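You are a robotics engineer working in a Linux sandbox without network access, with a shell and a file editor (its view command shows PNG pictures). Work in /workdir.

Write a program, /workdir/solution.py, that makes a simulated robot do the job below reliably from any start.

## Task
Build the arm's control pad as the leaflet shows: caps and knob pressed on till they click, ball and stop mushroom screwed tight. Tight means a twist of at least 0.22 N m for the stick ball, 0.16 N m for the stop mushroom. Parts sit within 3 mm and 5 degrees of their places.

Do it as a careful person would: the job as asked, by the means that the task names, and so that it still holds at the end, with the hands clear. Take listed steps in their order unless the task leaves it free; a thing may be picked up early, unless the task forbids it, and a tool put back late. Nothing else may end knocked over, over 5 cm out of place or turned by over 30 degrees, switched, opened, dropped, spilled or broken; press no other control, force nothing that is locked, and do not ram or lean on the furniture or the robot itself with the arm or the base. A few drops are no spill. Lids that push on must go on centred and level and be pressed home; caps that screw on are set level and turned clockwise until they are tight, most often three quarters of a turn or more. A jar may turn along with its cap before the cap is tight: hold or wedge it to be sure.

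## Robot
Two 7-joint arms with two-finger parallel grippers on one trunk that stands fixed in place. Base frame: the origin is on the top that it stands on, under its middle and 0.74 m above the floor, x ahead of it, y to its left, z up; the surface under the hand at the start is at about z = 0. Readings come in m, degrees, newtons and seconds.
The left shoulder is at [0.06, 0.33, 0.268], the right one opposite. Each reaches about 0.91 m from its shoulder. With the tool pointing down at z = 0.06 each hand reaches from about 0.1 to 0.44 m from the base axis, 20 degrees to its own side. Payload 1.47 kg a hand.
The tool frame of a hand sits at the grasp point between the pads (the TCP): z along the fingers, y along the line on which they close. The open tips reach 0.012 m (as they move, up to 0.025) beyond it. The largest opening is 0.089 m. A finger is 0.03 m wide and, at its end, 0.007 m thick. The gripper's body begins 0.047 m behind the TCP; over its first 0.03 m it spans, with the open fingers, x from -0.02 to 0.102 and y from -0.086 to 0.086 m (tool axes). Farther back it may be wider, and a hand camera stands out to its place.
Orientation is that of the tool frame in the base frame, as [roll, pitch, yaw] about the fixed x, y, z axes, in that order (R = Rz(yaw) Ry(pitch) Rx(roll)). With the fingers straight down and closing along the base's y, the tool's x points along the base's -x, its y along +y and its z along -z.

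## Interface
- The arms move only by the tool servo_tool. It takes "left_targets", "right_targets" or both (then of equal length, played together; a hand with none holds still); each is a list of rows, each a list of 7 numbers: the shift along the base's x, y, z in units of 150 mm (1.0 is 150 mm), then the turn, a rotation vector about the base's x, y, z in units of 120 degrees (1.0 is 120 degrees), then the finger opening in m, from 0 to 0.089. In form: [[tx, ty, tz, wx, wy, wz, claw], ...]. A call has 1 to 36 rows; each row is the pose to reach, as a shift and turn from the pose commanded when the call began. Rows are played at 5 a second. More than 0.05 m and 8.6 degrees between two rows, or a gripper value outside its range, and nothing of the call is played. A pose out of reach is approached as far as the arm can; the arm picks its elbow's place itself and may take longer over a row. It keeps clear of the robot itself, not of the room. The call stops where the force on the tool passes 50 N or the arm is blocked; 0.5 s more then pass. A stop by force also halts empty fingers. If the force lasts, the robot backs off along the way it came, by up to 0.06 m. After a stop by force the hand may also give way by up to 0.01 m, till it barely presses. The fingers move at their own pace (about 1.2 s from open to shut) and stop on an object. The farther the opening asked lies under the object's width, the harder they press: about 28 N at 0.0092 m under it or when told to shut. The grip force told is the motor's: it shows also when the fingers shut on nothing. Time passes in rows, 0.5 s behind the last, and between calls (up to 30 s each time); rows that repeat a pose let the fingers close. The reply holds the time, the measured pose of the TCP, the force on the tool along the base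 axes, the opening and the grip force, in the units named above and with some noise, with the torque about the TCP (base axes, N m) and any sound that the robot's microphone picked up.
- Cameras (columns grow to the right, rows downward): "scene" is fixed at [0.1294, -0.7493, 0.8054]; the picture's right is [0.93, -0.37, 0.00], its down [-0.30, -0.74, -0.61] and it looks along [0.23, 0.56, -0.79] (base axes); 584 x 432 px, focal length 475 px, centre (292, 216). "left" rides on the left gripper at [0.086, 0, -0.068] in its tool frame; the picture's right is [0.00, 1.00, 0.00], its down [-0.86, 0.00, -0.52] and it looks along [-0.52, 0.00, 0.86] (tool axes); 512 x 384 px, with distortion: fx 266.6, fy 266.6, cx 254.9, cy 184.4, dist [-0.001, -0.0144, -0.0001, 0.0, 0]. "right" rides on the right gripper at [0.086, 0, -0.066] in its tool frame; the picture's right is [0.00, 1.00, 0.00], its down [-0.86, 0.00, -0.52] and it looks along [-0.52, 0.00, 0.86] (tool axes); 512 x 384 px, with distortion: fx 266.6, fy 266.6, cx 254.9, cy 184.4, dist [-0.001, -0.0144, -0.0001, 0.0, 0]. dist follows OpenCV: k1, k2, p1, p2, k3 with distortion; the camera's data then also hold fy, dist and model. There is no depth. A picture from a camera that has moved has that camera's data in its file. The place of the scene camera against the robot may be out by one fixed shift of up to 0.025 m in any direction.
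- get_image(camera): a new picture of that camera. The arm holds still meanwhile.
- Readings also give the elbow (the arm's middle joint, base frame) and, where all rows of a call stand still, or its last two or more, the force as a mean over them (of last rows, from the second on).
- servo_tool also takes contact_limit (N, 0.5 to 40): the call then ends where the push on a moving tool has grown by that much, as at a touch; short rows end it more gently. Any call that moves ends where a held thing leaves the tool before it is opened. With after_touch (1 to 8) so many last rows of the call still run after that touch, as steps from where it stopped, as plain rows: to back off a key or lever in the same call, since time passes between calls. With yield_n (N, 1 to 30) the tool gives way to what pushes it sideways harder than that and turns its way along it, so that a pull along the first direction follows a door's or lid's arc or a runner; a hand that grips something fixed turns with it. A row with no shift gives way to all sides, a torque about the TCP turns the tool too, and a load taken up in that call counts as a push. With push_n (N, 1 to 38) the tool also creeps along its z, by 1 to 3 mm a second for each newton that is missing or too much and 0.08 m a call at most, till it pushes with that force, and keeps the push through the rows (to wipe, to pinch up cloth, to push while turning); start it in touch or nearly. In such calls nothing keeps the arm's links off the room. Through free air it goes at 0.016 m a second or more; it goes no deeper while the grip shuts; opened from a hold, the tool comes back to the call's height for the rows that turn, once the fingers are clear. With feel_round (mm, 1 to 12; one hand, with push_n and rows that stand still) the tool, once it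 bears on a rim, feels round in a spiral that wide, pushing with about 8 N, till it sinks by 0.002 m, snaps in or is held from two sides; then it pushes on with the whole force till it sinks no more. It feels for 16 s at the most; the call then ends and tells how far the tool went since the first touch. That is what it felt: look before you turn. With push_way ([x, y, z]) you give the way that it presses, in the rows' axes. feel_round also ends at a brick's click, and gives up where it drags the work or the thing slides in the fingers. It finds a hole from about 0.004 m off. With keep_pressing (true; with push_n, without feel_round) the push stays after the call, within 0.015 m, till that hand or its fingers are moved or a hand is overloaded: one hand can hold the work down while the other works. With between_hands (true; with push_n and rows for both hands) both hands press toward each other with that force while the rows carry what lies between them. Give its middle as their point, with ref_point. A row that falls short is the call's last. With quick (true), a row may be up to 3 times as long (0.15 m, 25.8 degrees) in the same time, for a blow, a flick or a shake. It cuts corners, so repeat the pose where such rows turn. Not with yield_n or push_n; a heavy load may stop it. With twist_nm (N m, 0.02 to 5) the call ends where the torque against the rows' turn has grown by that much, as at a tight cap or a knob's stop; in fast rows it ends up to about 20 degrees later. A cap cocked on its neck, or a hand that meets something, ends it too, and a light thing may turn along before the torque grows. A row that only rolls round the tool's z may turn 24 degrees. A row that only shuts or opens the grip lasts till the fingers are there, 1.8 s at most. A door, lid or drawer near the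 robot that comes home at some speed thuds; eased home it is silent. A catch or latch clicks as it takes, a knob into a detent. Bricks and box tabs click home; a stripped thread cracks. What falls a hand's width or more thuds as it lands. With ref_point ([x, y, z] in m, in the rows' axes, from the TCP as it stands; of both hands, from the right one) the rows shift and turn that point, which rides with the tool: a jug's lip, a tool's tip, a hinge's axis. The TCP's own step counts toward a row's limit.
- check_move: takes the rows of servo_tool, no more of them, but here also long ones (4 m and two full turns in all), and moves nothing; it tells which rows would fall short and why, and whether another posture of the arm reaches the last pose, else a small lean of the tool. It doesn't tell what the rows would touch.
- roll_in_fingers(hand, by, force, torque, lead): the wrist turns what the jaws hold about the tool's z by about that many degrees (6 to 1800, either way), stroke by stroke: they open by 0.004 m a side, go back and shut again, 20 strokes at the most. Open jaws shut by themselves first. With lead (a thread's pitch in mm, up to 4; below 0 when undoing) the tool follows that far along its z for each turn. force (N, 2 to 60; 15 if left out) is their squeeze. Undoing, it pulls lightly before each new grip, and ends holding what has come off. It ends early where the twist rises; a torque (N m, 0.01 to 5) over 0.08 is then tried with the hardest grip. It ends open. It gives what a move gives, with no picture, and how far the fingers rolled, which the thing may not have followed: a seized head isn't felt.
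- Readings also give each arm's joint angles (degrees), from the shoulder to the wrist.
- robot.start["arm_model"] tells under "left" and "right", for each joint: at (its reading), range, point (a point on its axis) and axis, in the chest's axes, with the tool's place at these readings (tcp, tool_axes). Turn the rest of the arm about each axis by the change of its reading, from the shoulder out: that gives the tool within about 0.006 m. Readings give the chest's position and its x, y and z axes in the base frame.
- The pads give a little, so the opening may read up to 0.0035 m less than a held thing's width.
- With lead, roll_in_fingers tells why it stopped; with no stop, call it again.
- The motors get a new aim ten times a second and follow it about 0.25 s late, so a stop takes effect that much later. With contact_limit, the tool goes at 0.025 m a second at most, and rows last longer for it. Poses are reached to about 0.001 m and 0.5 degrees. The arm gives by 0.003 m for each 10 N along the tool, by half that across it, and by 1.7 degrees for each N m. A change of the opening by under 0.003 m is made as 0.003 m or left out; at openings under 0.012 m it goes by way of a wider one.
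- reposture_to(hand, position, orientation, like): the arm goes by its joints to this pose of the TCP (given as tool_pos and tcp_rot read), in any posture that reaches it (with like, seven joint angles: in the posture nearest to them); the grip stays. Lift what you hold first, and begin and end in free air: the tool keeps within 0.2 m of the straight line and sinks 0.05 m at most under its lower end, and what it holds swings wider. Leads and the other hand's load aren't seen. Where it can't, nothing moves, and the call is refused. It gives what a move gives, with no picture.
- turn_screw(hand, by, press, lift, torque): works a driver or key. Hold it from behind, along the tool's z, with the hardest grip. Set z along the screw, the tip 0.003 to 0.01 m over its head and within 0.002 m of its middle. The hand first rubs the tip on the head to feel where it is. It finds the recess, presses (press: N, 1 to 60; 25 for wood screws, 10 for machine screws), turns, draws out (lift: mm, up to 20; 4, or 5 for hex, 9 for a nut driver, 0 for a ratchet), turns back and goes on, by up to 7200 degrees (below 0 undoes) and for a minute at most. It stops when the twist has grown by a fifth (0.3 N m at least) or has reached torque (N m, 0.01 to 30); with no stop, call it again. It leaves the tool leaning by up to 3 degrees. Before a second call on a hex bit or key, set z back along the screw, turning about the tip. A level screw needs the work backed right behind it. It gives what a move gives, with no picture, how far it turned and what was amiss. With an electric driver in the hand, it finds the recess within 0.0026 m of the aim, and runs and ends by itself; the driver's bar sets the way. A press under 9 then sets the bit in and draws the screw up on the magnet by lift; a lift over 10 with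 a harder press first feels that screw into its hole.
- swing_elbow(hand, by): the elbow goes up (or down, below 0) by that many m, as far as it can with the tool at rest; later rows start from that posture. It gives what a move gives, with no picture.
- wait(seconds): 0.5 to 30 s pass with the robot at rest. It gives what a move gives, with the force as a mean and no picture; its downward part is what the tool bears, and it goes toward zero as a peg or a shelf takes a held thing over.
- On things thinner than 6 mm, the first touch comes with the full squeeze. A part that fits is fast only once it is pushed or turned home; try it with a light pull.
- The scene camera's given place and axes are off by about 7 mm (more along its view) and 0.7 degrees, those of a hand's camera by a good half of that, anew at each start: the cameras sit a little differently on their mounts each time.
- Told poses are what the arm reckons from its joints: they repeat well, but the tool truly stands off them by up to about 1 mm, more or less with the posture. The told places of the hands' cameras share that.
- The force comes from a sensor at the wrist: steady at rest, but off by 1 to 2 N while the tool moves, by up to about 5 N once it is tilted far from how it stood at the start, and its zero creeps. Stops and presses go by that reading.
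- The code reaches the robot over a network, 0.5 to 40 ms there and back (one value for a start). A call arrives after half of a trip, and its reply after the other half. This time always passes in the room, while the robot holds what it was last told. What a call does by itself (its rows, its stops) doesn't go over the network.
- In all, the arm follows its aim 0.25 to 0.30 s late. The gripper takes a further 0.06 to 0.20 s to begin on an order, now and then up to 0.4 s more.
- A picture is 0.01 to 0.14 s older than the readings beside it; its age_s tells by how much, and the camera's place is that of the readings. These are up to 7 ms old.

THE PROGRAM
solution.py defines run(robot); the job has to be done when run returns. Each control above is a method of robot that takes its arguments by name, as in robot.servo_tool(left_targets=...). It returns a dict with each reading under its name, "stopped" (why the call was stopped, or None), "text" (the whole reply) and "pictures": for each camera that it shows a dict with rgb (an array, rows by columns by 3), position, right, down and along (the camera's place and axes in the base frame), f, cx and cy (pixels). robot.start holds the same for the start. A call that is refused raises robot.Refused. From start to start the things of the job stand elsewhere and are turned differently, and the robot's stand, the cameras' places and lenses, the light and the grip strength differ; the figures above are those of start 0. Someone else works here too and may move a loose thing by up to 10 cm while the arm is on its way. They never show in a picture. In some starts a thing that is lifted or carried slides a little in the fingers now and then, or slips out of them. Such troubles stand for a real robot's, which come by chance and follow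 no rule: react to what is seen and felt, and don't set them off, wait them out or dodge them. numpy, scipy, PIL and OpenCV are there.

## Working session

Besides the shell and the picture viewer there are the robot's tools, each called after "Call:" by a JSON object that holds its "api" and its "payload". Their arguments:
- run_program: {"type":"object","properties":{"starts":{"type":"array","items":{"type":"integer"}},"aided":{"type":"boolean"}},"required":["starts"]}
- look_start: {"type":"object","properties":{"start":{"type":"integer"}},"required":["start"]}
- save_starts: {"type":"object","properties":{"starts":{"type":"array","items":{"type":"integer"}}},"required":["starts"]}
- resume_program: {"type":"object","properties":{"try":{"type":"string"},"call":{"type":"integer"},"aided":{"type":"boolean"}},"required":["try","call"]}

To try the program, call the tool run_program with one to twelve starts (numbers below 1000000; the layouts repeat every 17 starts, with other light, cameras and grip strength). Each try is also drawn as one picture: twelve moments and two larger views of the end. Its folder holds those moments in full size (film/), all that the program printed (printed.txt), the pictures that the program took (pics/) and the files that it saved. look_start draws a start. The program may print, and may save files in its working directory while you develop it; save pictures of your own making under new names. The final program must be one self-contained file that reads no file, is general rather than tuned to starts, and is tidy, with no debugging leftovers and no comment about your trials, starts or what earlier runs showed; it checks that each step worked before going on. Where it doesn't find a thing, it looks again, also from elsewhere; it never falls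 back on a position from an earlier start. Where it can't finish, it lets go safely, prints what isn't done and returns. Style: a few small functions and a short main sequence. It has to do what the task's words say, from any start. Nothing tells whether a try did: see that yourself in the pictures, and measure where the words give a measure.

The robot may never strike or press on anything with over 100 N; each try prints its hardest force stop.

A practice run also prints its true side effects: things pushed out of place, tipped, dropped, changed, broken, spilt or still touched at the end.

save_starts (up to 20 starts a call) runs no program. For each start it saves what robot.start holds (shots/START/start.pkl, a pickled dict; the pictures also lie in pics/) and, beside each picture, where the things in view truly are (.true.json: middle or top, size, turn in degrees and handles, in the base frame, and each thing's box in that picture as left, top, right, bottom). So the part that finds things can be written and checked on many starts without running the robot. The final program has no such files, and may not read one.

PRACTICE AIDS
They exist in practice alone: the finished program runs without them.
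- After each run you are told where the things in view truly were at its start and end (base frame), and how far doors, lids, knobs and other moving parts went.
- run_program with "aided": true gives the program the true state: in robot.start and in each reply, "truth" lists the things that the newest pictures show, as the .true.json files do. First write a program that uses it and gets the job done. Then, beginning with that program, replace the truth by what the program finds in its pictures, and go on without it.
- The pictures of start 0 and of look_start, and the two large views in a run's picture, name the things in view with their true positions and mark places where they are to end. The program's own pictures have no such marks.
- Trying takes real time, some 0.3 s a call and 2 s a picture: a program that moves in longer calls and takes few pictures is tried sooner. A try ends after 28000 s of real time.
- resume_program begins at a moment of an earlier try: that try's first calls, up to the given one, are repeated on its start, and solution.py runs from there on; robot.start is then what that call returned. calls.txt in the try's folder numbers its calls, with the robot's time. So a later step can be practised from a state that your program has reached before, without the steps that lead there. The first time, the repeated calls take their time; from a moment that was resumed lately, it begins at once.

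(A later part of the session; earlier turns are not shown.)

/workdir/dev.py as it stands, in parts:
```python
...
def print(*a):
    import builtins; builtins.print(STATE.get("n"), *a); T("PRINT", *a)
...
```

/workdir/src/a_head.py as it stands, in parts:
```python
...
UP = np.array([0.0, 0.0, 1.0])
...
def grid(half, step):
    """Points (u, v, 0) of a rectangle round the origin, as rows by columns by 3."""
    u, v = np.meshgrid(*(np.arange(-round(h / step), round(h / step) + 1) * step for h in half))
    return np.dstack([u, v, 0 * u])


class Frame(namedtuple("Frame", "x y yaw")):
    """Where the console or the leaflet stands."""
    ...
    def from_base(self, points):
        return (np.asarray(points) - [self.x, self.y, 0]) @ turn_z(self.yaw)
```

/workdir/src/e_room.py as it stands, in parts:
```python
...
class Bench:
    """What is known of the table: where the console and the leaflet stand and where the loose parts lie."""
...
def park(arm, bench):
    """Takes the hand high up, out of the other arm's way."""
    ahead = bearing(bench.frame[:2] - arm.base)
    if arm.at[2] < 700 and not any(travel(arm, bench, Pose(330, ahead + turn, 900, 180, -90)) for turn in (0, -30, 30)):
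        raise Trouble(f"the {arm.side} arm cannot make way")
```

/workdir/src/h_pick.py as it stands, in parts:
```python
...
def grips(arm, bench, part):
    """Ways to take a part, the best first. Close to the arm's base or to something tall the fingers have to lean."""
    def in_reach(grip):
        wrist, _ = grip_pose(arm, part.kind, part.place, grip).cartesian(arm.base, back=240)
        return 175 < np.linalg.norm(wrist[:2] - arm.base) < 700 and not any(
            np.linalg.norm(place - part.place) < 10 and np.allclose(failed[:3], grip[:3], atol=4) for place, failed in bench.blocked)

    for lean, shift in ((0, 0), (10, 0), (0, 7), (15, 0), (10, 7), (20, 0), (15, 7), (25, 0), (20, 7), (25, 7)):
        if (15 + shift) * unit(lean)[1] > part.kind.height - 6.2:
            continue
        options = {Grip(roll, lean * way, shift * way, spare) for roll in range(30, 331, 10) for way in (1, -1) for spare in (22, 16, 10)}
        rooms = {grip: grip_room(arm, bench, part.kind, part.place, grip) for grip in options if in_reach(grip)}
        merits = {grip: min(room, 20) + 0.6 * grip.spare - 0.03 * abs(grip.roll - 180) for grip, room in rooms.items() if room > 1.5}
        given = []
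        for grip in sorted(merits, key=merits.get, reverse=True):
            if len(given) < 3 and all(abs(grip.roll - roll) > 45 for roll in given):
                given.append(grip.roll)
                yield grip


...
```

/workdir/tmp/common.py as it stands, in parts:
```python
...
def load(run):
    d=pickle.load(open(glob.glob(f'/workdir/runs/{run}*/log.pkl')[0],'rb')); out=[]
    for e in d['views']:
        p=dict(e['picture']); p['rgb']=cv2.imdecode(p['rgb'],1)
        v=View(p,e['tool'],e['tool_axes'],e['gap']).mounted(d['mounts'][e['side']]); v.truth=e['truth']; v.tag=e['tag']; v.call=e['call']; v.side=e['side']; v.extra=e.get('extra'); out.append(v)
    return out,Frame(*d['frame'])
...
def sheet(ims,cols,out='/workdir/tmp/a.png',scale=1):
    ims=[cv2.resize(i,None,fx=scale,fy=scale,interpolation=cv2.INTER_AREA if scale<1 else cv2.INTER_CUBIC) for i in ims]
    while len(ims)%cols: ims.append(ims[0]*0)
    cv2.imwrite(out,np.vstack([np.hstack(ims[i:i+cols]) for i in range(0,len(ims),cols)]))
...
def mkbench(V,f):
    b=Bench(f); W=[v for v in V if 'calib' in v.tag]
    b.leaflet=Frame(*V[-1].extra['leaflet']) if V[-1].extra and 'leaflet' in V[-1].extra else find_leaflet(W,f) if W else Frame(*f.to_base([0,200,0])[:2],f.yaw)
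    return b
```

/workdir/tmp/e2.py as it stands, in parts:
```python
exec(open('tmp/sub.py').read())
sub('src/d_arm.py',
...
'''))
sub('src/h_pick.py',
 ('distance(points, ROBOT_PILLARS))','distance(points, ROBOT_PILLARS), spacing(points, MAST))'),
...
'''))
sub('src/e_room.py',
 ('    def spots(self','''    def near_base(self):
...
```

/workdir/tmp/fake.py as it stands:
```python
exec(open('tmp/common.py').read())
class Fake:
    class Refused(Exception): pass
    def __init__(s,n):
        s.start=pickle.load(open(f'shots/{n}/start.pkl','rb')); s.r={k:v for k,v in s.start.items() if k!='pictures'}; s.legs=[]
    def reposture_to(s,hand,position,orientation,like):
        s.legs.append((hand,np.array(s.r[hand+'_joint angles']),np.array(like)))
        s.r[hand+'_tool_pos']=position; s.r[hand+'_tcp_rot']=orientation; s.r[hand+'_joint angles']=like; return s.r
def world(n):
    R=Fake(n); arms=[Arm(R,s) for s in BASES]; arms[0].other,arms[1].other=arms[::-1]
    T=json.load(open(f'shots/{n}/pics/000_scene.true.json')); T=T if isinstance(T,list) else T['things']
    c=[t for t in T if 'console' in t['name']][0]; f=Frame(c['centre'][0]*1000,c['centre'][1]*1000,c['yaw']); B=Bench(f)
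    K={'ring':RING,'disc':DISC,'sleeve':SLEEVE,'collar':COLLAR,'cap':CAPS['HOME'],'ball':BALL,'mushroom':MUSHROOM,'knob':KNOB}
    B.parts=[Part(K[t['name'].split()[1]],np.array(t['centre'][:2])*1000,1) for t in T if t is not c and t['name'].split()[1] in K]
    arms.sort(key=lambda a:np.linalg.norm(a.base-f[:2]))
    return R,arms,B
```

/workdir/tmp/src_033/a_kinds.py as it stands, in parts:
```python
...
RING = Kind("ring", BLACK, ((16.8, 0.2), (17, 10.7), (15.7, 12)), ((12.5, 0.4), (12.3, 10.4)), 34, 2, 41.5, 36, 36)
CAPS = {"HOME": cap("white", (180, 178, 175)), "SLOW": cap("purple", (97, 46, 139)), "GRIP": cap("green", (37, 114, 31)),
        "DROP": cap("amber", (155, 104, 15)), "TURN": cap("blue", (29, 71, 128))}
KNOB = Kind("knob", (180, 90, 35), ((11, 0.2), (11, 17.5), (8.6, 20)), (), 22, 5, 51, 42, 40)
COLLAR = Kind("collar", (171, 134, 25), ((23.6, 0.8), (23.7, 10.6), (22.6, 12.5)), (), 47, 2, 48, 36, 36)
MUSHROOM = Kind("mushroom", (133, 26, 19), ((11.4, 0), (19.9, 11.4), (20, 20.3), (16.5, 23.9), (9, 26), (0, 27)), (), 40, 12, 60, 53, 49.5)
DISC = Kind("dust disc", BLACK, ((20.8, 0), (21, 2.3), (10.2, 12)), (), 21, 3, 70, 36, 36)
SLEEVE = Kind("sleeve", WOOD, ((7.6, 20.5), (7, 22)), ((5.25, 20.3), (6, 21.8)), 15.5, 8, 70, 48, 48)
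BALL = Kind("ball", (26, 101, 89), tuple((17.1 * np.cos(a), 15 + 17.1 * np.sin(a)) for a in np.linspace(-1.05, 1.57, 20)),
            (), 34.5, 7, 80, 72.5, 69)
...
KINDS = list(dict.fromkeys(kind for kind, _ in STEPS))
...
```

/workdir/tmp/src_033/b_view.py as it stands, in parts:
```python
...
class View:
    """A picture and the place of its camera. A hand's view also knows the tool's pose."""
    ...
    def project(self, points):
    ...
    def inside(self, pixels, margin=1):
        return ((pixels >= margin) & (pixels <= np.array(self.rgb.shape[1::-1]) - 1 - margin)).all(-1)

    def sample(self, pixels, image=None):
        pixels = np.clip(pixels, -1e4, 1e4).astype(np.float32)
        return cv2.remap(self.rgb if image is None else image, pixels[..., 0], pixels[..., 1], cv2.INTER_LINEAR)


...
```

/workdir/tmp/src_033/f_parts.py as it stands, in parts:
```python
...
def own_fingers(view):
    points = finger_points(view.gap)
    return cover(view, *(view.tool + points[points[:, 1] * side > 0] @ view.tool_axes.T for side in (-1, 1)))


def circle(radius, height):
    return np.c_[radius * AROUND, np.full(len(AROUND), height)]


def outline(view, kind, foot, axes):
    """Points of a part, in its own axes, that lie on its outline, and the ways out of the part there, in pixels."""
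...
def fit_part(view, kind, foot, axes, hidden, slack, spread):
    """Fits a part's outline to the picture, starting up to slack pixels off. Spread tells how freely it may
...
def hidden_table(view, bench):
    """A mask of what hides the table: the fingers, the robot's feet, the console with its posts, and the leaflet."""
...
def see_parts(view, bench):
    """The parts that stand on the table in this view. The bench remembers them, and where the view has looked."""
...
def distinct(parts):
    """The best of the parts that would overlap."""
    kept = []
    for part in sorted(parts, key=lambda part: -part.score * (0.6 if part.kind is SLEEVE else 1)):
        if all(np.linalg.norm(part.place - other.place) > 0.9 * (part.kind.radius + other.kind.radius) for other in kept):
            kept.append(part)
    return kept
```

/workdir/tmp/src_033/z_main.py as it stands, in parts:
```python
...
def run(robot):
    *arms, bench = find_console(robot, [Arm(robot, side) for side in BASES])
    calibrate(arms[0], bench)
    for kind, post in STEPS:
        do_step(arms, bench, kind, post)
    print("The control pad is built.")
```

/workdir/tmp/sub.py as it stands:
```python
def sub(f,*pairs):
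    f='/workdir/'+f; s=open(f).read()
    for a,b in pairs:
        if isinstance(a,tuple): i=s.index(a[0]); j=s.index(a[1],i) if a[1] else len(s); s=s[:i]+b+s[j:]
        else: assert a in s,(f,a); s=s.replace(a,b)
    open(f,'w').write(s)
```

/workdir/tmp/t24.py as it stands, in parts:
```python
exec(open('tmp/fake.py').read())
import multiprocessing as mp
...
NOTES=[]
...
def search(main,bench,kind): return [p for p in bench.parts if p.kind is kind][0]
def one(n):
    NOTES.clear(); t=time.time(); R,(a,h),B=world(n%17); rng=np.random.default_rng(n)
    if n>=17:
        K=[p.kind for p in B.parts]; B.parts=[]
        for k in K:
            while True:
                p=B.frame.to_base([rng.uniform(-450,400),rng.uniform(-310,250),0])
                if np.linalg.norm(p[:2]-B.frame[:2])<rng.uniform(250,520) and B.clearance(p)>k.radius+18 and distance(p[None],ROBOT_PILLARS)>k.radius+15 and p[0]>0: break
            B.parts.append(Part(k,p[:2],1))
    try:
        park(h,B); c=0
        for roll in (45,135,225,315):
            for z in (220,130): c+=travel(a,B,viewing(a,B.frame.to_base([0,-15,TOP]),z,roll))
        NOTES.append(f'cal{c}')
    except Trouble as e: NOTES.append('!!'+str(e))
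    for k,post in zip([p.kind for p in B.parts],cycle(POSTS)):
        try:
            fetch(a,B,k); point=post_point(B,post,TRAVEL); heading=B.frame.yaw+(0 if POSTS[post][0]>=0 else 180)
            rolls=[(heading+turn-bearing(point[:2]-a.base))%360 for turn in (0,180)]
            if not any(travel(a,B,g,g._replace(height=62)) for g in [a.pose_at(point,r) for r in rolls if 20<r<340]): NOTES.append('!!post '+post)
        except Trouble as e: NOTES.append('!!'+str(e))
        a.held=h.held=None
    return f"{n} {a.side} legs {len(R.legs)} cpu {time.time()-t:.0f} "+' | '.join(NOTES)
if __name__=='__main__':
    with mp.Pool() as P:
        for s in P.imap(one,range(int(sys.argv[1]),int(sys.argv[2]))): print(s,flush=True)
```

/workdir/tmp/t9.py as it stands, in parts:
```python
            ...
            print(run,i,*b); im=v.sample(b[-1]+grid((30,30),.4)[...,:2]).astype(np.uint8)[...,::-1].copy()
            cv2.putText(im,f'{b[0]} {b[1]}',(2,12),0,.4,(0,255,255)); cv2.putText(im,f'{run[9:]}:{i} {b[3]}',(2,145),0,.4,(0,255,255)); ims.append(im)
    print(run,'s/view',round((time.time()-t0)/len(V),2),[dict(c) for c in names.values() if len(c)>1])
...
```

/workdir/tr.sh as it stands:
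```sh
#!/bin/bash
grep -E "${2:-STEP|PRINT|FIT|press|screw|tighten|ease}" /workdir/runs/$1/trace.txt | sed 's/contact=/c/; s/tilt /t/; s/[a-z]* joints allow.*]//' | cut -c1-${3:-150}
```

```bash
cd /workdir; cat > tmp/e3.py <<'E'
exec(open('tmp/sub.py').read())
sub('src/e_room.py',('900, 180, -90','900, 180, -100'))
sub('src/h_pick.py',
 ('return 175 < np.linalg.norm','return nearest < np.linalg.norm'),
 ('''    for lean, shift in ((0, 0), (10, 0), (0, 7), (15, 0), (10, 7), (20, 0), (15, 7), (25, 0), (20, 7), (25, 7)):
''','''    slants = ((0, 0), (10, 0), (0, 7), (15, 0), (10, 7), (20, 0), (15, 7), (25, 0), (20, 7), (25, 7))
    for nearest, (lean, shift) in product((207, 165), slants):
'''))
sub('tmp/fake.py',("    T=json.load(open(f'shots/{n}/pics/000_scene.true.json')); T=T if isinstance(T,list) else T['things']\n","""    T={}
    for m in range(n%17,37,17):
        for g in glob.glob(f'shots/{m}/pics/*.true.json'):
            d=json.load(open(g))
            for t in (d if isinstance(d,list) else d['things']): T[t['name'],round(t['centre'][0]*50),round(t['centre'][1]*50)]=t
    T=list({(t['name'],*t['centre']):t for t in T.values()}.values())
"""))
sub('tmp/t24.py',("        except Trouble as e: NOTES.append('!!'+str(e))\n        a.held","        except Trouble as e: NOTES.append('!!'+str(e)+str([(p.round(),B.frame.from_base([*p,0])[:2].round()) for p in [p0]]))\n        a.held"),
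("        try:\n            fetch","        p0=search(a,B,k).place\n        try:\n            fetch"),
("for s in P.imap(one,range(int(sys.argv[1]),int(sys.argv[2])))","for s in P.imap(one,eval(sys.argv[1]))"))
E
python3 tmp/e3.py; export OMP_NUM_THREADS=1 OPENBLAS_NUM_THREADS=1; timeout 550 python3 tmp/t24.py "range(17)"
```

```text
0 right legs 69 cpu 12 cal8 | l:ring[ 171. -308.] r648 (290, 10, 0, 22) sw0 | r:dust disc[507.  49.] r586 (300, 10, 0, 22) sw0 | r:white cap[ 170. -468.] r176 (180, 10, 0, 22) sw0 | r:white cap[ 227. -259.] r181 (330, -10, 0, 22) sw0multiprocessing.pool.RemoteTraceback: 
"""
Traceback (most recent call last):
  File "/workdir/tmp/t24.py", line 21, in one
    NOTES.clear(); t=time.time(); R,(a,h),B=world(n%17); rng=np.random.default_rng(n)
                                            ~~~~~^^^^^^
  File "<string>", line 19, in world
IndexError: list index out of range
"""

The above exception was the direct cause of the following exception:

Traceback (most recent call last):
  File "/workdir/tmp/t24.py", line 46, in <module>
    for s in P.imap(one,eval(sys.argv[1])): print(s,flush=True)
             ~~~~~~^^^^^^^^^^^^^^^^^^^^^^^
IndexError: list index out of range
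```

```bash
cd /workdir; python3 - <<'E'
import json,glob,collections
c=collections.Counter()
for g in glob.glob('shots/*/pics/*.true.json'):
    d=json.load(open(g))
    for t in (d if isinstance(d,list) else d['things']): c[t['name']]+=1
print(c)
for m in (1,18,35):
    d=json.load(open(f'shots/{m}/pics/000_scene.true.json')); d=d if isinstance(d,list) else d['things']
    print(m,[(t['name'],t['centre']) for t in d][:4])
E
```

```text
Counter({'button ring': 528, 'button cap': 522, 'pad console': 111, 'dust disc': 111, 'stop mushroom': 111, 'stick sleeve': 102, 'stick ball': 96, 'stop collar': 90, 'speed knob': 78, 'leaflet': 24})
1 [('pad console', [0.354, 0.194, 0.04]), ('button ring', [0.065, 0.078, 0.006]), ('button ring', [0.226, 0.271, 0.006]), ('button ring', [0.452, 0.372, 0.006])]
18 [('pad console', [0.354, 0.194, 0.04]), ('button ring', [0.065, 0.078, 0.006]), ('button ring', [0.227, 0.271, 0.006]), ('button ring', [0.452, 0.372, 0.006])]
35 [('pad console', [0.354, 0.194, 0.04]), ('button ring', [0.065, 0.078, 0.006]), ('button ring', [0.227, 0.271, 0.006]), ('button ring', [0.452, 0.372, 0.006])]
```

```bash
cd /workdir; sed -i "s/t\['name'\].split()\[1\]/t['name'].split()[-1]/g" tmp/fake.py; python3 - <<'E'
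exec(open('tmp/sub.py').read())
sub('tmp/fake.py',("    arms.sort","    B.parts=distinct(B.parts)\n    arms.sort"))
E
export OMP_NUM_THREADS=1 OPENBLAS_NUM_THREADS=1; timeout 550 python3 tmp/t24.py "range(17)"
```

```text
0 right legs 68 cpu 13 cal8 | l:ring[ 171. -308.] r648 (290, 10, 0, 22) sw0 | r:dust disc[507.  49.] r586 (300, 10, 0, 22) sw0 | r:white cap[ 170. -468.] r176 (180, 10, 0, 22) sw0 | r:white cap[ 227. -259.] r181 (330, -10, 0, 22) sw0
1 left legs 61 cpu 9 cal8 | l:ring[227. 271.] r177 (310, -10, 0, 22) sw-30 | l:white cap[ 84. 162.] r170 (190, 10, 0, 22) sw0 | l:white cap[176. 362.] r120 (180, 20, 0, 22) sw0 | l:mushroom[110.  10.] r324 (260, 10, 0, 22) sw-0
2 right legs 61 cpu 10 cal8 | r:white cap[ 89. -49.] r282 (60, 10, 0, 22) sw-0 | r:white cap[ 196. -372.] r142 (180, 15, 0, 22) sw-0 | r:ball[ 217. -315.] r158 (330, -15, 0, 22) sw0 | r:sleeve[ 199. -239.] r166 (200, 10, 0, 22) sw30
3 right legs 61 cpu 10 cal8 | r:white cap[ 162. -194.] r170 (180, 10, 0, 22) sw0 | r:white cap[  93. -253.] r84 (180, 25, 0, 22) sw55 | r:mushroom[ 177. -267.] r133 (220, 20, 0, 22) sw-0
4 right legs 56 cpu 35 cal8 | r:ring[ 187. -252.] r149 (330, -15, 0, 22) sw0 | !!the white cap is out of reach[(array([ 553., -478.]), array([240., 232.]))]
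5 left legs 77 cpu 14 cal8 | l:ring[173. 303.] r116 (200, 20, 0, 22) sw30 | l:collar[ 97. 166.] r168 (180, 10, 0, 22) sw0 | l:white cap[240. 276.] r188 (320, -10, 0, 22) sw0 | l:white cap[185. 204.] r177 (30, -10, 0, 22) sw-0
6 left legs 51 cpu 8 cal8 | l:white cap[209. 207.] r193 (220, 10, 0, 22) sw-0
7 right legs 59 cpu 11 cal8 | r:ring[ 173. -216.] r161 (210, 15, 0, 22) sw-0 | r:collar[ 206. -394.] r159 (50, -15, 0, 22) sw0 | r:sleeve[  76. -494.] r165 (180, 10, 0, 22) sw30
8 right legs 69 cpu 21 cal8 | r:white cap[83. 52.] r383 (160, 10, 0, 22) sw-0 | r:white cap[ 198. -380.] r147 (180, 15, 0, 22) sw0 | l:ring[  83. -246.] r576 (330, 20, 0, 22) sw-0 | r:sleeve[ 520. -397.] r465 (190, -15, -7, 22) sw0
9 right legs 52 cpu 11 cal8 | r:ring[ 184. -288.] r131 (40, -20, 0, 22) sw0 | r:ring[ 181. -199.] r178 (180, 10, 0, 22) sw-0 | r:mushroom[ 211. -448.] r192 (180, 10, 0, 22) sw-0
10 right legs 62 cpu 16 cal8 | r:ring[ 583. -489.] r547 (100, 10, 7, 22) sw0 | r:ring[ 503. -325.] r443 (330, 10, 0, 10) sw-0 | r:white cap[ 225. -194.] r214 (310, 0, 0, 22) sw30 | r:white cap[ 145. -283.] r97 (190, 25, 0, 22) sw0 | r:white cap[ 174. -196.] r176 (180, 10, 0, 22) sw0
11 right legs 59 cpu 26 cal8 | r:ring[ 495. -293.] r437 (170, -10, 0, 22) sw0 | r:collar[ 127. -411.] r105 (190, 20, 0, 22) sw-55 | !!the white cap is out of reach[(array([ 578., -426.]), array([207., 239.]))] | r:white cap[  65. -249.] r81 (180, 25, 0, 22) sw55
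12 left legs 55 cpu 10 cal8 | l:white cap[212. 362.] r155 (190, 15, 0, 22) sw-0 | l:mushroom[167. 281.] r118 (180, 20, 0, 22) sw0 | l:knob[257. 409.] r212 (180, 0, 0, 22) sw30
13 left legs 65 cpu 32 cal8 | l:ring[221. 380.] r169 (200, 10, 0, 22) sw0 | l:ring[264. 329.] r204 (260, 10, 0, 22) sw-0 | !!the collar is out of reach[(array([411.,  28.]), array([ 29., 177.]))] | l:white cap[110. -22.] r356 (230, 10, 0, 22) sw0 | l:white cap[513. 126.] r497 (160, -25, -7, 22) sw0 | l:ball[ 77. 170.] r161 (190, 15, 0, 22) sw0
14 left legs 62 cpu 13 cal8 | l:ring[249. 284.] r195 (180, 10, 0, 22) sw0 | l:white cap[190. 179.] r199 (130, 10, 0, 22) sw0 | l:ball[  84. -216.] r547 (310, 10, 0, 22) sw-0 | l:mushroom[ 13. 199.] r139 (180, 15, 0, 22) sw30
15 right legs 59 cpu 9 cal8 | r:collar[ 228. -289.] r173 (330, -10, 0, 22) sw0 | r:white cap[ 100. -136.] r198 (180, 10, 0, 22) sw-0 | r:ball[ 211. -213.] r191 (220, 10, 0, 22) sw0 | r:ring[ 111. -204.] r136 (180, 20, 0, 22) sw0
16 right legs 65 cpu 16 cal8 | r:ring[ 215. -187.] r211 (320, 0, 0, 22) sw30 | r:ring[ 167. -269.] r123 (180, 20, 0, 22) sw0 | r:ring[-92. 132.] r486 (130, 10, 7, 22) sw55 | r:white cap[ 161. -146.] r210 (210, 0, 0, 22) sw30 | r:mushroom[  46. -173.] r158 (150, 15, 0, 22) sw-0 | r:sleeve[112.  13.] r347 (150, 10, 0, 22) sw0
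```

```bash
cd /workdir; grep -l -E "left the tool|thud|no longer" runs/*/printed.txt; for r in 029_start6 031_start6 033_start*; do :; done; grep -h -B4 -A3 -E "left the tool|no longer in" runs/0{29,30,31,32,33}*/trace.txt | sed 's/[a-z]* joints allow.*]//' | cut -c1-190 | head -70
```

```text
runs/031_start6/printed.txt
runs/033_start116/printed.txt
185 334 l fetch/take/look T [-203.1   57.6   28.7] f [-0.3 -0.6  1.2] tz 0.0 g 21.1 tilt 0.1  
186 LOOK 31 fetch/take
   FIT fetch/take dust disc shift(tool) [-0.26 -0.34  0.  ] in tool [-0.08 -0.03 28.7 ] tilt 0.0 share 1.0
187 335 l fetch/take/lift F [-202.7   57.5  110.6] f [-0.4 -0.  -0.4] tz 0.0 g 21.1 tilt 0.1  
189 337 l go_over F [-168.9   39.9  111. ] f [-0.5 -0.1  0.1] tz 0.0 g 5.3 tilt 0.3 row 6 (): the held thing left the tool; the commanded pose is now the  heard: thud stopped in row 6 (left 
PRINT > servo_tool ['heard: thud', 'stopped in row 6 (left hand): the held thing left the tool; the commanded pose is now the measured one'] stopped in row 6 (left hand): the held thing left
PRINT dust disc for MOVE: the left arm was stopped on its way (stopped in row 6 (left hand): the held thing left the tool; the commanded pose is now the measured one)
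191 339 l fetch/search T [ -2.2 149.4 220.1] f [-0.5  0.2 -0.1] tz -0.01 g 88.9 tilt 0.0  
192 340 l fetch/search/look T [ -2.7 149.2 220. ] f [-0.4  0.2 -0.1] tz 0.0 g 88.9 tilt 0.0  
193 LOOK 32 fetch/search
--
293 489 l go_over/look F [-85.5 -22.8 106.8] f [-0.1  0.6 -0.3] tz -0.01 g 15.2 tilt 0.2  
294 LOOK 51 go_over
   FIT check_hold sleeve shift(tool) [ 1.36 -0.92 -0.  ] in tool [ 0.54 -0.83 33.  ] tilt 0.2 share 0.56
PRINT sleeve for MOVE: the sleeve has moved in the fingers
296 493 l recover/set_down F [-142.6 -137.3  107.7] f [ 0.1 -0.1 -0. ] tz -0.01 g 0.0 tilt 0.5 row 15 (): the held thing left the tool; the commanded pose is now the heard: thud stopped in r
PRINT > servo_tool ['heard: thud', 'stopped in row 15 (left hand): the held thing left the tool; the commanded pose is now the measured one'] stopped in row 15 (left hand): the held thing le
PRINT ^^^^^^^^^^^^^^^
  File "solution.py", line 458, in travel
    raise Trouble(f"the {arm.side} arm was stopped on its way ({arm.stopped})")
<run_path>.Trouble: the left arm was stopped on its way (stopped in row 15 (left hand): the held thing left the tool; the commanded pose is now the measured one)

--
262 LOOK 45 take_any/take/seen_again
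263 328 l fetch/take_any/take T [  33.2 -157.5   70. ] f [ 0.3 -0.2 -0.8] tz 0.0 g 51.5 tilt 10.1  
264 LOOK 46 take_any/take/seen_again
265 331 l fetch/take_any/take T [  36.4 -161.7   40.9] f [ 0.  -0.6 -0.2] tz 0.01 g 51.5 tilt 10.1 contact=5  left hand out of reach, approached as far as the arm can: row 9 (row 9: the arm 
266 333 l take_any/take/grip T [  36.  -160.9   44.1] f [-0.1 -0.5  1.8] tz -0.01 g 14.3 tilt 9.5 row 2 (): the held thing left the tool; the commanded pose is now the  stopped in row 2 (lef
PRINT > ['stopped in row 2 (left hand): the held thing left the tool; the commanded pose is now the measured one'] at [  36. -161.   44.]
267 335 l take_any/take/grip T [  36.  -160.9   44.1] f [ 0.1 -0.1 -0.3] tz -0.01 g 51.5 tilt 9.5  
PRINT green cap for GRIP: the fingers did not shut on the green cap
268 337 l recover/lift T [  24.7 -149.8  140.1] f [ 0.3 -0.2 -0.6] tz -0.01 g 51.5 tilt 9.5  grep: runs/029*/trace.txt: No such file or directory
```

```bash
cd /workdir; cat > tmp/t25.py <<'E'
exec(open('tmp/common.py').read())
import collections, multiprocessing as mp
KN={'ring':[RING],'disc':[DISC],'sleeve':[SLEEVE],'collar':[COLLAR],'cap':list(CAPS.values()),'ball':[BALL],'mushroom':[MUSHROOM],'knob':[KNOB]}
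def vt(v): return [(t['name'].split()[-1],np.array(t['centre'])*1000) for t in v.truth or [] if t['name'].split()[-1] in KN and t['centre'][2]<0.02]
def one(run):
    V,f=load(run); B=mkbench(V,f); out=[]; good=[]
    for i,v in enumerate(V):
        if not any(w in v.tag for w in ('seen_again','calib','search')): continue
        if v.extra['frame'] and 'calib' not in v.tag: B.frame=Frame(*v.extra['frame'])
        B.parts=[]; P=see_parts(v,B); hid=hidden_table(v,B); T=vt(v); bad=[]
        for p in P:
            d=min([np.linalg.norm(c[:2]-p.place) for n,c in T if n in p.kind.name]+[99])
            if d<5: good.append((p.kind.name,p.score,d,v.side==V[3].side))
            elif min([np.linalg.norm(c[:2]-p.place) for n,c in T]+[99])>15 and p.score>.8: pass
            else: bad.append(('FP',p.kind.name,p.place.round(),round(float(p.score),2),round(d,1),v.project([*p.place,10]).round()))
        for n,c in T:
            if any(n in p.kind.name and np.linalg.norm(c[:2]-p.place)<5 for p in P): continue
            px=v.project(circle(22,c[2])+[*c[:2],0]); loc=(c-v.tool)@v.tool_axes
            target='seen_again' in v.tag and np.hypot(loc[0],loc[1])<14
            if target or v.inside(px,3).all() and v.sample(px[None],hid).max()<.5 and np.linalg.norm(c-v.origin)<380:
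                bad.append(('TGT' if target else 'MISS',n,c[:2],round(np.linalg.norm(c-v.origin)),0,v.project(c).round()))
        for b in bad:
            sc=max(.3,1.2*100/np.linalg.norm(np.r_[b[2],0]-v.origin))*.6
            im=v.sample(b[-1]+grid((75*sc,75*sc),sc)[...,:2]).astype(np.uint8)[...,::-1].copy()
            cv2.putText(im,f'{b[0]} {b[1]}',(2,12),0,.4,(0,255,255)); cv2.putText(im,f'{run[9:]}:{i} {b[3]}',(2,145),0,.4,(0,255,255)); out.append((run,i,b,im))
    return out,good
if __name__=='__main__':
    runs=[r[5:] for a in sys.argv[1:] for r in sorted(glob.glob(f'runs/{a}*'))]
    with mp.Pool(2) as P: res=P.map(one,runs)
    out=[o for r in res for o in r[0]]; good=[g for r in res for g in r[1]]
    print(collections.Counter((o[2][0],o[2][1]) for o in out).most_common())
    for k in sorted({g[0] for g in good}):
        g=np.array([x[1:3] for x in good if x[0]==k and x[3]]); print(k,len(g),'score',np.percentile(g[:,0],[0,5,25,50]),'err',np.percentile(g[:,1],[50,95,100]))
    seen=collections.Counter(); ims=[]
    for o in sorted(out,key=lambda o:o[2][:2]):
        key=(o[0],*o[2][:2],*(o[2][2]/20).round()); seen[key]+=1
        if seen[key]<=2: ims.append(o[3])
    print(len(ims)); sheet(ims[:96],12)
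E
export OMP_NUM_THREADS=1 OPENBLAS_NUM_THREADS=1; time python3 tmp/t25.py 033
```

```text
[(('TGT', 'collar'), 24), (('FP', 'sleeve'), 20), (('MISS', 'collar'), 18), (('TGT', 'ball'), 11), (('MISS', 'mushroom'), 9), (('MISS', 'ball'), 6), (('FP', 'ring'), 6), (('FP', 'white cap'), 4), (('MISS', 'ring'), 4), (('FP', 'ball'), 4), (('TGT', 'cap'), 3), (('MISS', 'cap'), 3), (('MISS', 'disc'), 3), (('TGT', 'ring'), 2), (('FP', 'collar'), 1), (('FP', 'mushroom'), 1), (('TGT', 'mushroom'), 1), (('MISS', 'sleeve'), 1)]
amber cap 93 score [0.79 0.82 0.86 0.9 ] err [0.94 2.86 4.62]
ball 135 score [0.52 0.56 0.64 0.71] err [0.89 2.74 4.76]
blue cap 109 score [0.55 0.66 0.83 0.92] err [0.79 1.98 3.34]
collar 82 score [0.61 0.71 0.81 0.87] err [1.24 3.2  3.26]
dust disc 89 score [0.51 0.64 0.83 0.95] err [0.72 1.49 3.68]
green cap 123 score [0.67 0.8  0.9  0.94] err [0.75 2.34 4.14]
knob 76 score [0.77 0.86 0.95 0.97] err [0.88 2.46 4.93]
mushroom 100 score [0.69 0.79 0.84 0.89] err [0.99 2.63 3.81]
purple cap 112 score [0.73 0.8  0.89 0.95] err [0.82 2.28 3.5 ]
ring 395 score [0.51 0.63 0.76 0.82] err [0.68 1.74 4.93]
sleeve 119 score [0.55 0.63 0.72 0.81] err [0.84 2.53 3.79]
white cap 91 score [0.63 0.73 0.8  0.84] err [1.11 2.25 3.  ]
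88
real	5m10.212s
user	7m16.488s
sys	1m25.451s
```

View /workdir/tmp/a.png

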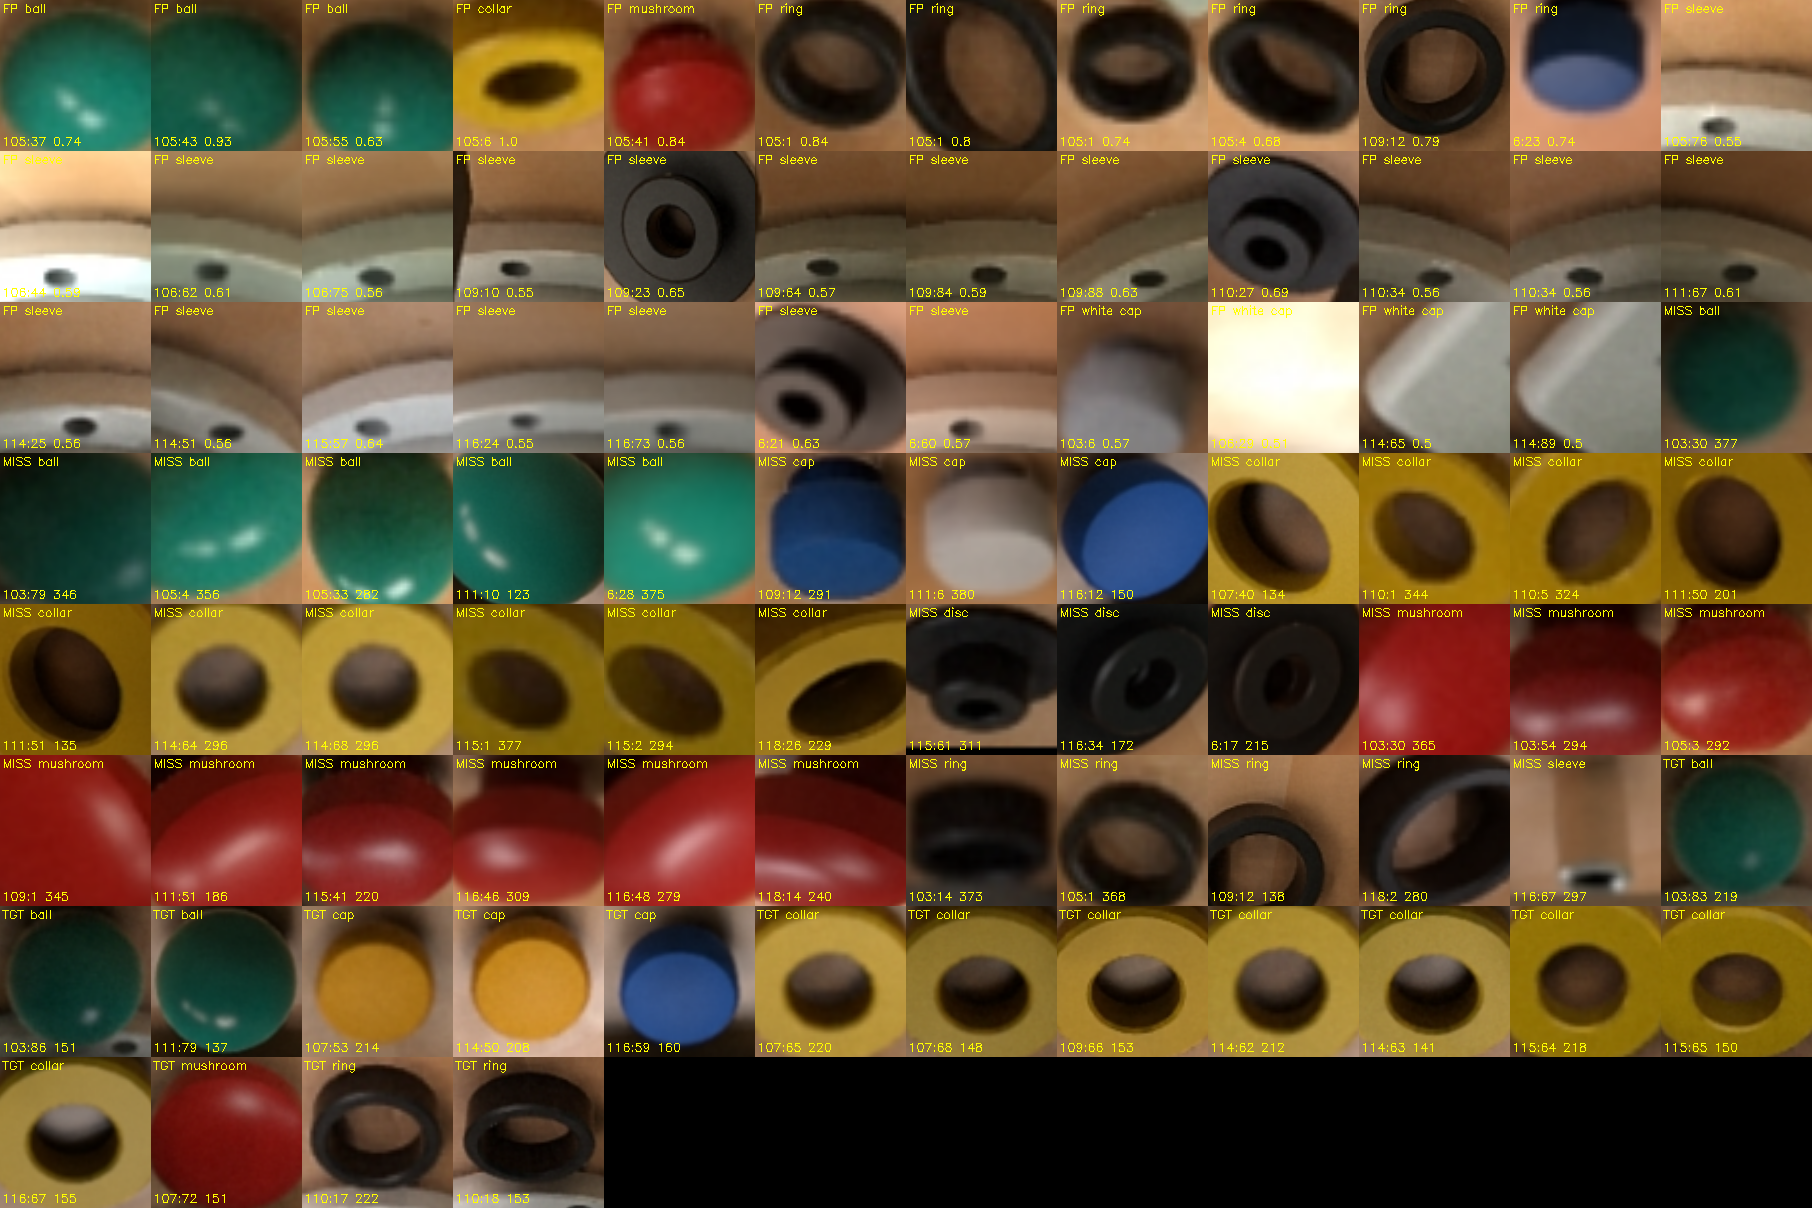

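```bash
cd /workdir; cat > tmp/t26.py <<'E'
exec(open('tmp/common.py').read())
KN={'ring':RING,'disc':DISC,'sleeve':SLEEVE,'collar':COLLAR,'cap':CAPS['DROP'],'ball':BALL,'mushroom':MUSHROOM,'knob':KNOB}
out=[]
for r in sorted(glob.glob('runs/033*')):
    run=r[5:]; V,f=load(run); B=mkbench(V,f); last=None
    for i,v in enumerate(V):
        v.rgb=v.rgb.astype(np.uint8); st=v.extra['step']
        rec=dict(view=v.__dict__,run=run,i=i,frame=v.extra['frame'],leaflet=tuple(B.leaflet),step=st)
        if 'seen_again' in v.tag:
            for t in v.truth or []:
                n=t['name'].split()[-1]; c=np.array(t['centre'])*1000; loc=(c-v.tool)@v.tool_axes
                if n in KN and c[2]<20 and np.hypot(loc[0],loc[1])<14 and n in st[0]: out.append(dict(rec,what='tgt',kind=st[0],place=c[:2]))
        elif 'go_over' in v.tag: out.append(dict(rec,what='hold',kind=st[0],foot=v.extra['held'][1]))
        elif 'check_seat' in v.tag: out.append(dict(rec,what='seat',kind=st[0]))
pickle.dump(out,open('tmp/cases.pkl','wb')); print(len(out))
E
python3 tmp/t26.py
cat >> tmp/common.py <<'E'
KINDN={k.name:k for k in KINDS}
def cases(what):
    for c in pickle.load(open('/workdir/tmp/cases.pkl','rb')):
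        if c['what']==what:
            v=View.__new__(View); v.__dict__.update(c['view']); v.rgb=v.rgb.astype(np.float32); B=Bench(Frame(*c['frame'])); B.leaflet=Frame(*c['leaflet'])
            yield c,v,KINDN[c['kind']],B
E
cat > tmp/t27.py <<'E'
exec(open('tmp/common.py').read())
ims=[]
for c,v,k,B in cases('tgt'):
    if k.name in sys.argv[1:] and v.tool[2]<100:
        foot=np.r_[c['place'],0]; f2,_,sh=fit_part(v,k,foot,np.eye(3),own_fingers(v),6,(5,5,.01,.01)); mid=v.project(foot+UP*k.height/2); s=0.6
        im=v.sample(mid+grid((70,70),s)[...,:2]).astype(np.uint8)[...,::-1].copy()
        for P,col in ((outline(v,k,f2,np.eye(3))[0]+f2,(0,255,0)),)+(((circle(11.5,12.5)+foot,(255,0,0)),) if k is COLLAR else ()):
            for p in (v.project(P)-mid+70)/s: im[int(np.clip(p[1]+.5,0,len(im)-1)),int(np.clip(p[0]+.5,0,len(im)-1))]=col
        cv2.putText(im,f"{c['run'][9:]}:{c['i']} {sh:.2f} {np.linalg.norm(f2-foot):.1f}",(2,12),0,.45,(255,255,255)); ims.append(im)
sheet(ims[:32],8)
E
python3 tmp/t27.py collar ball
```

```text
871
```

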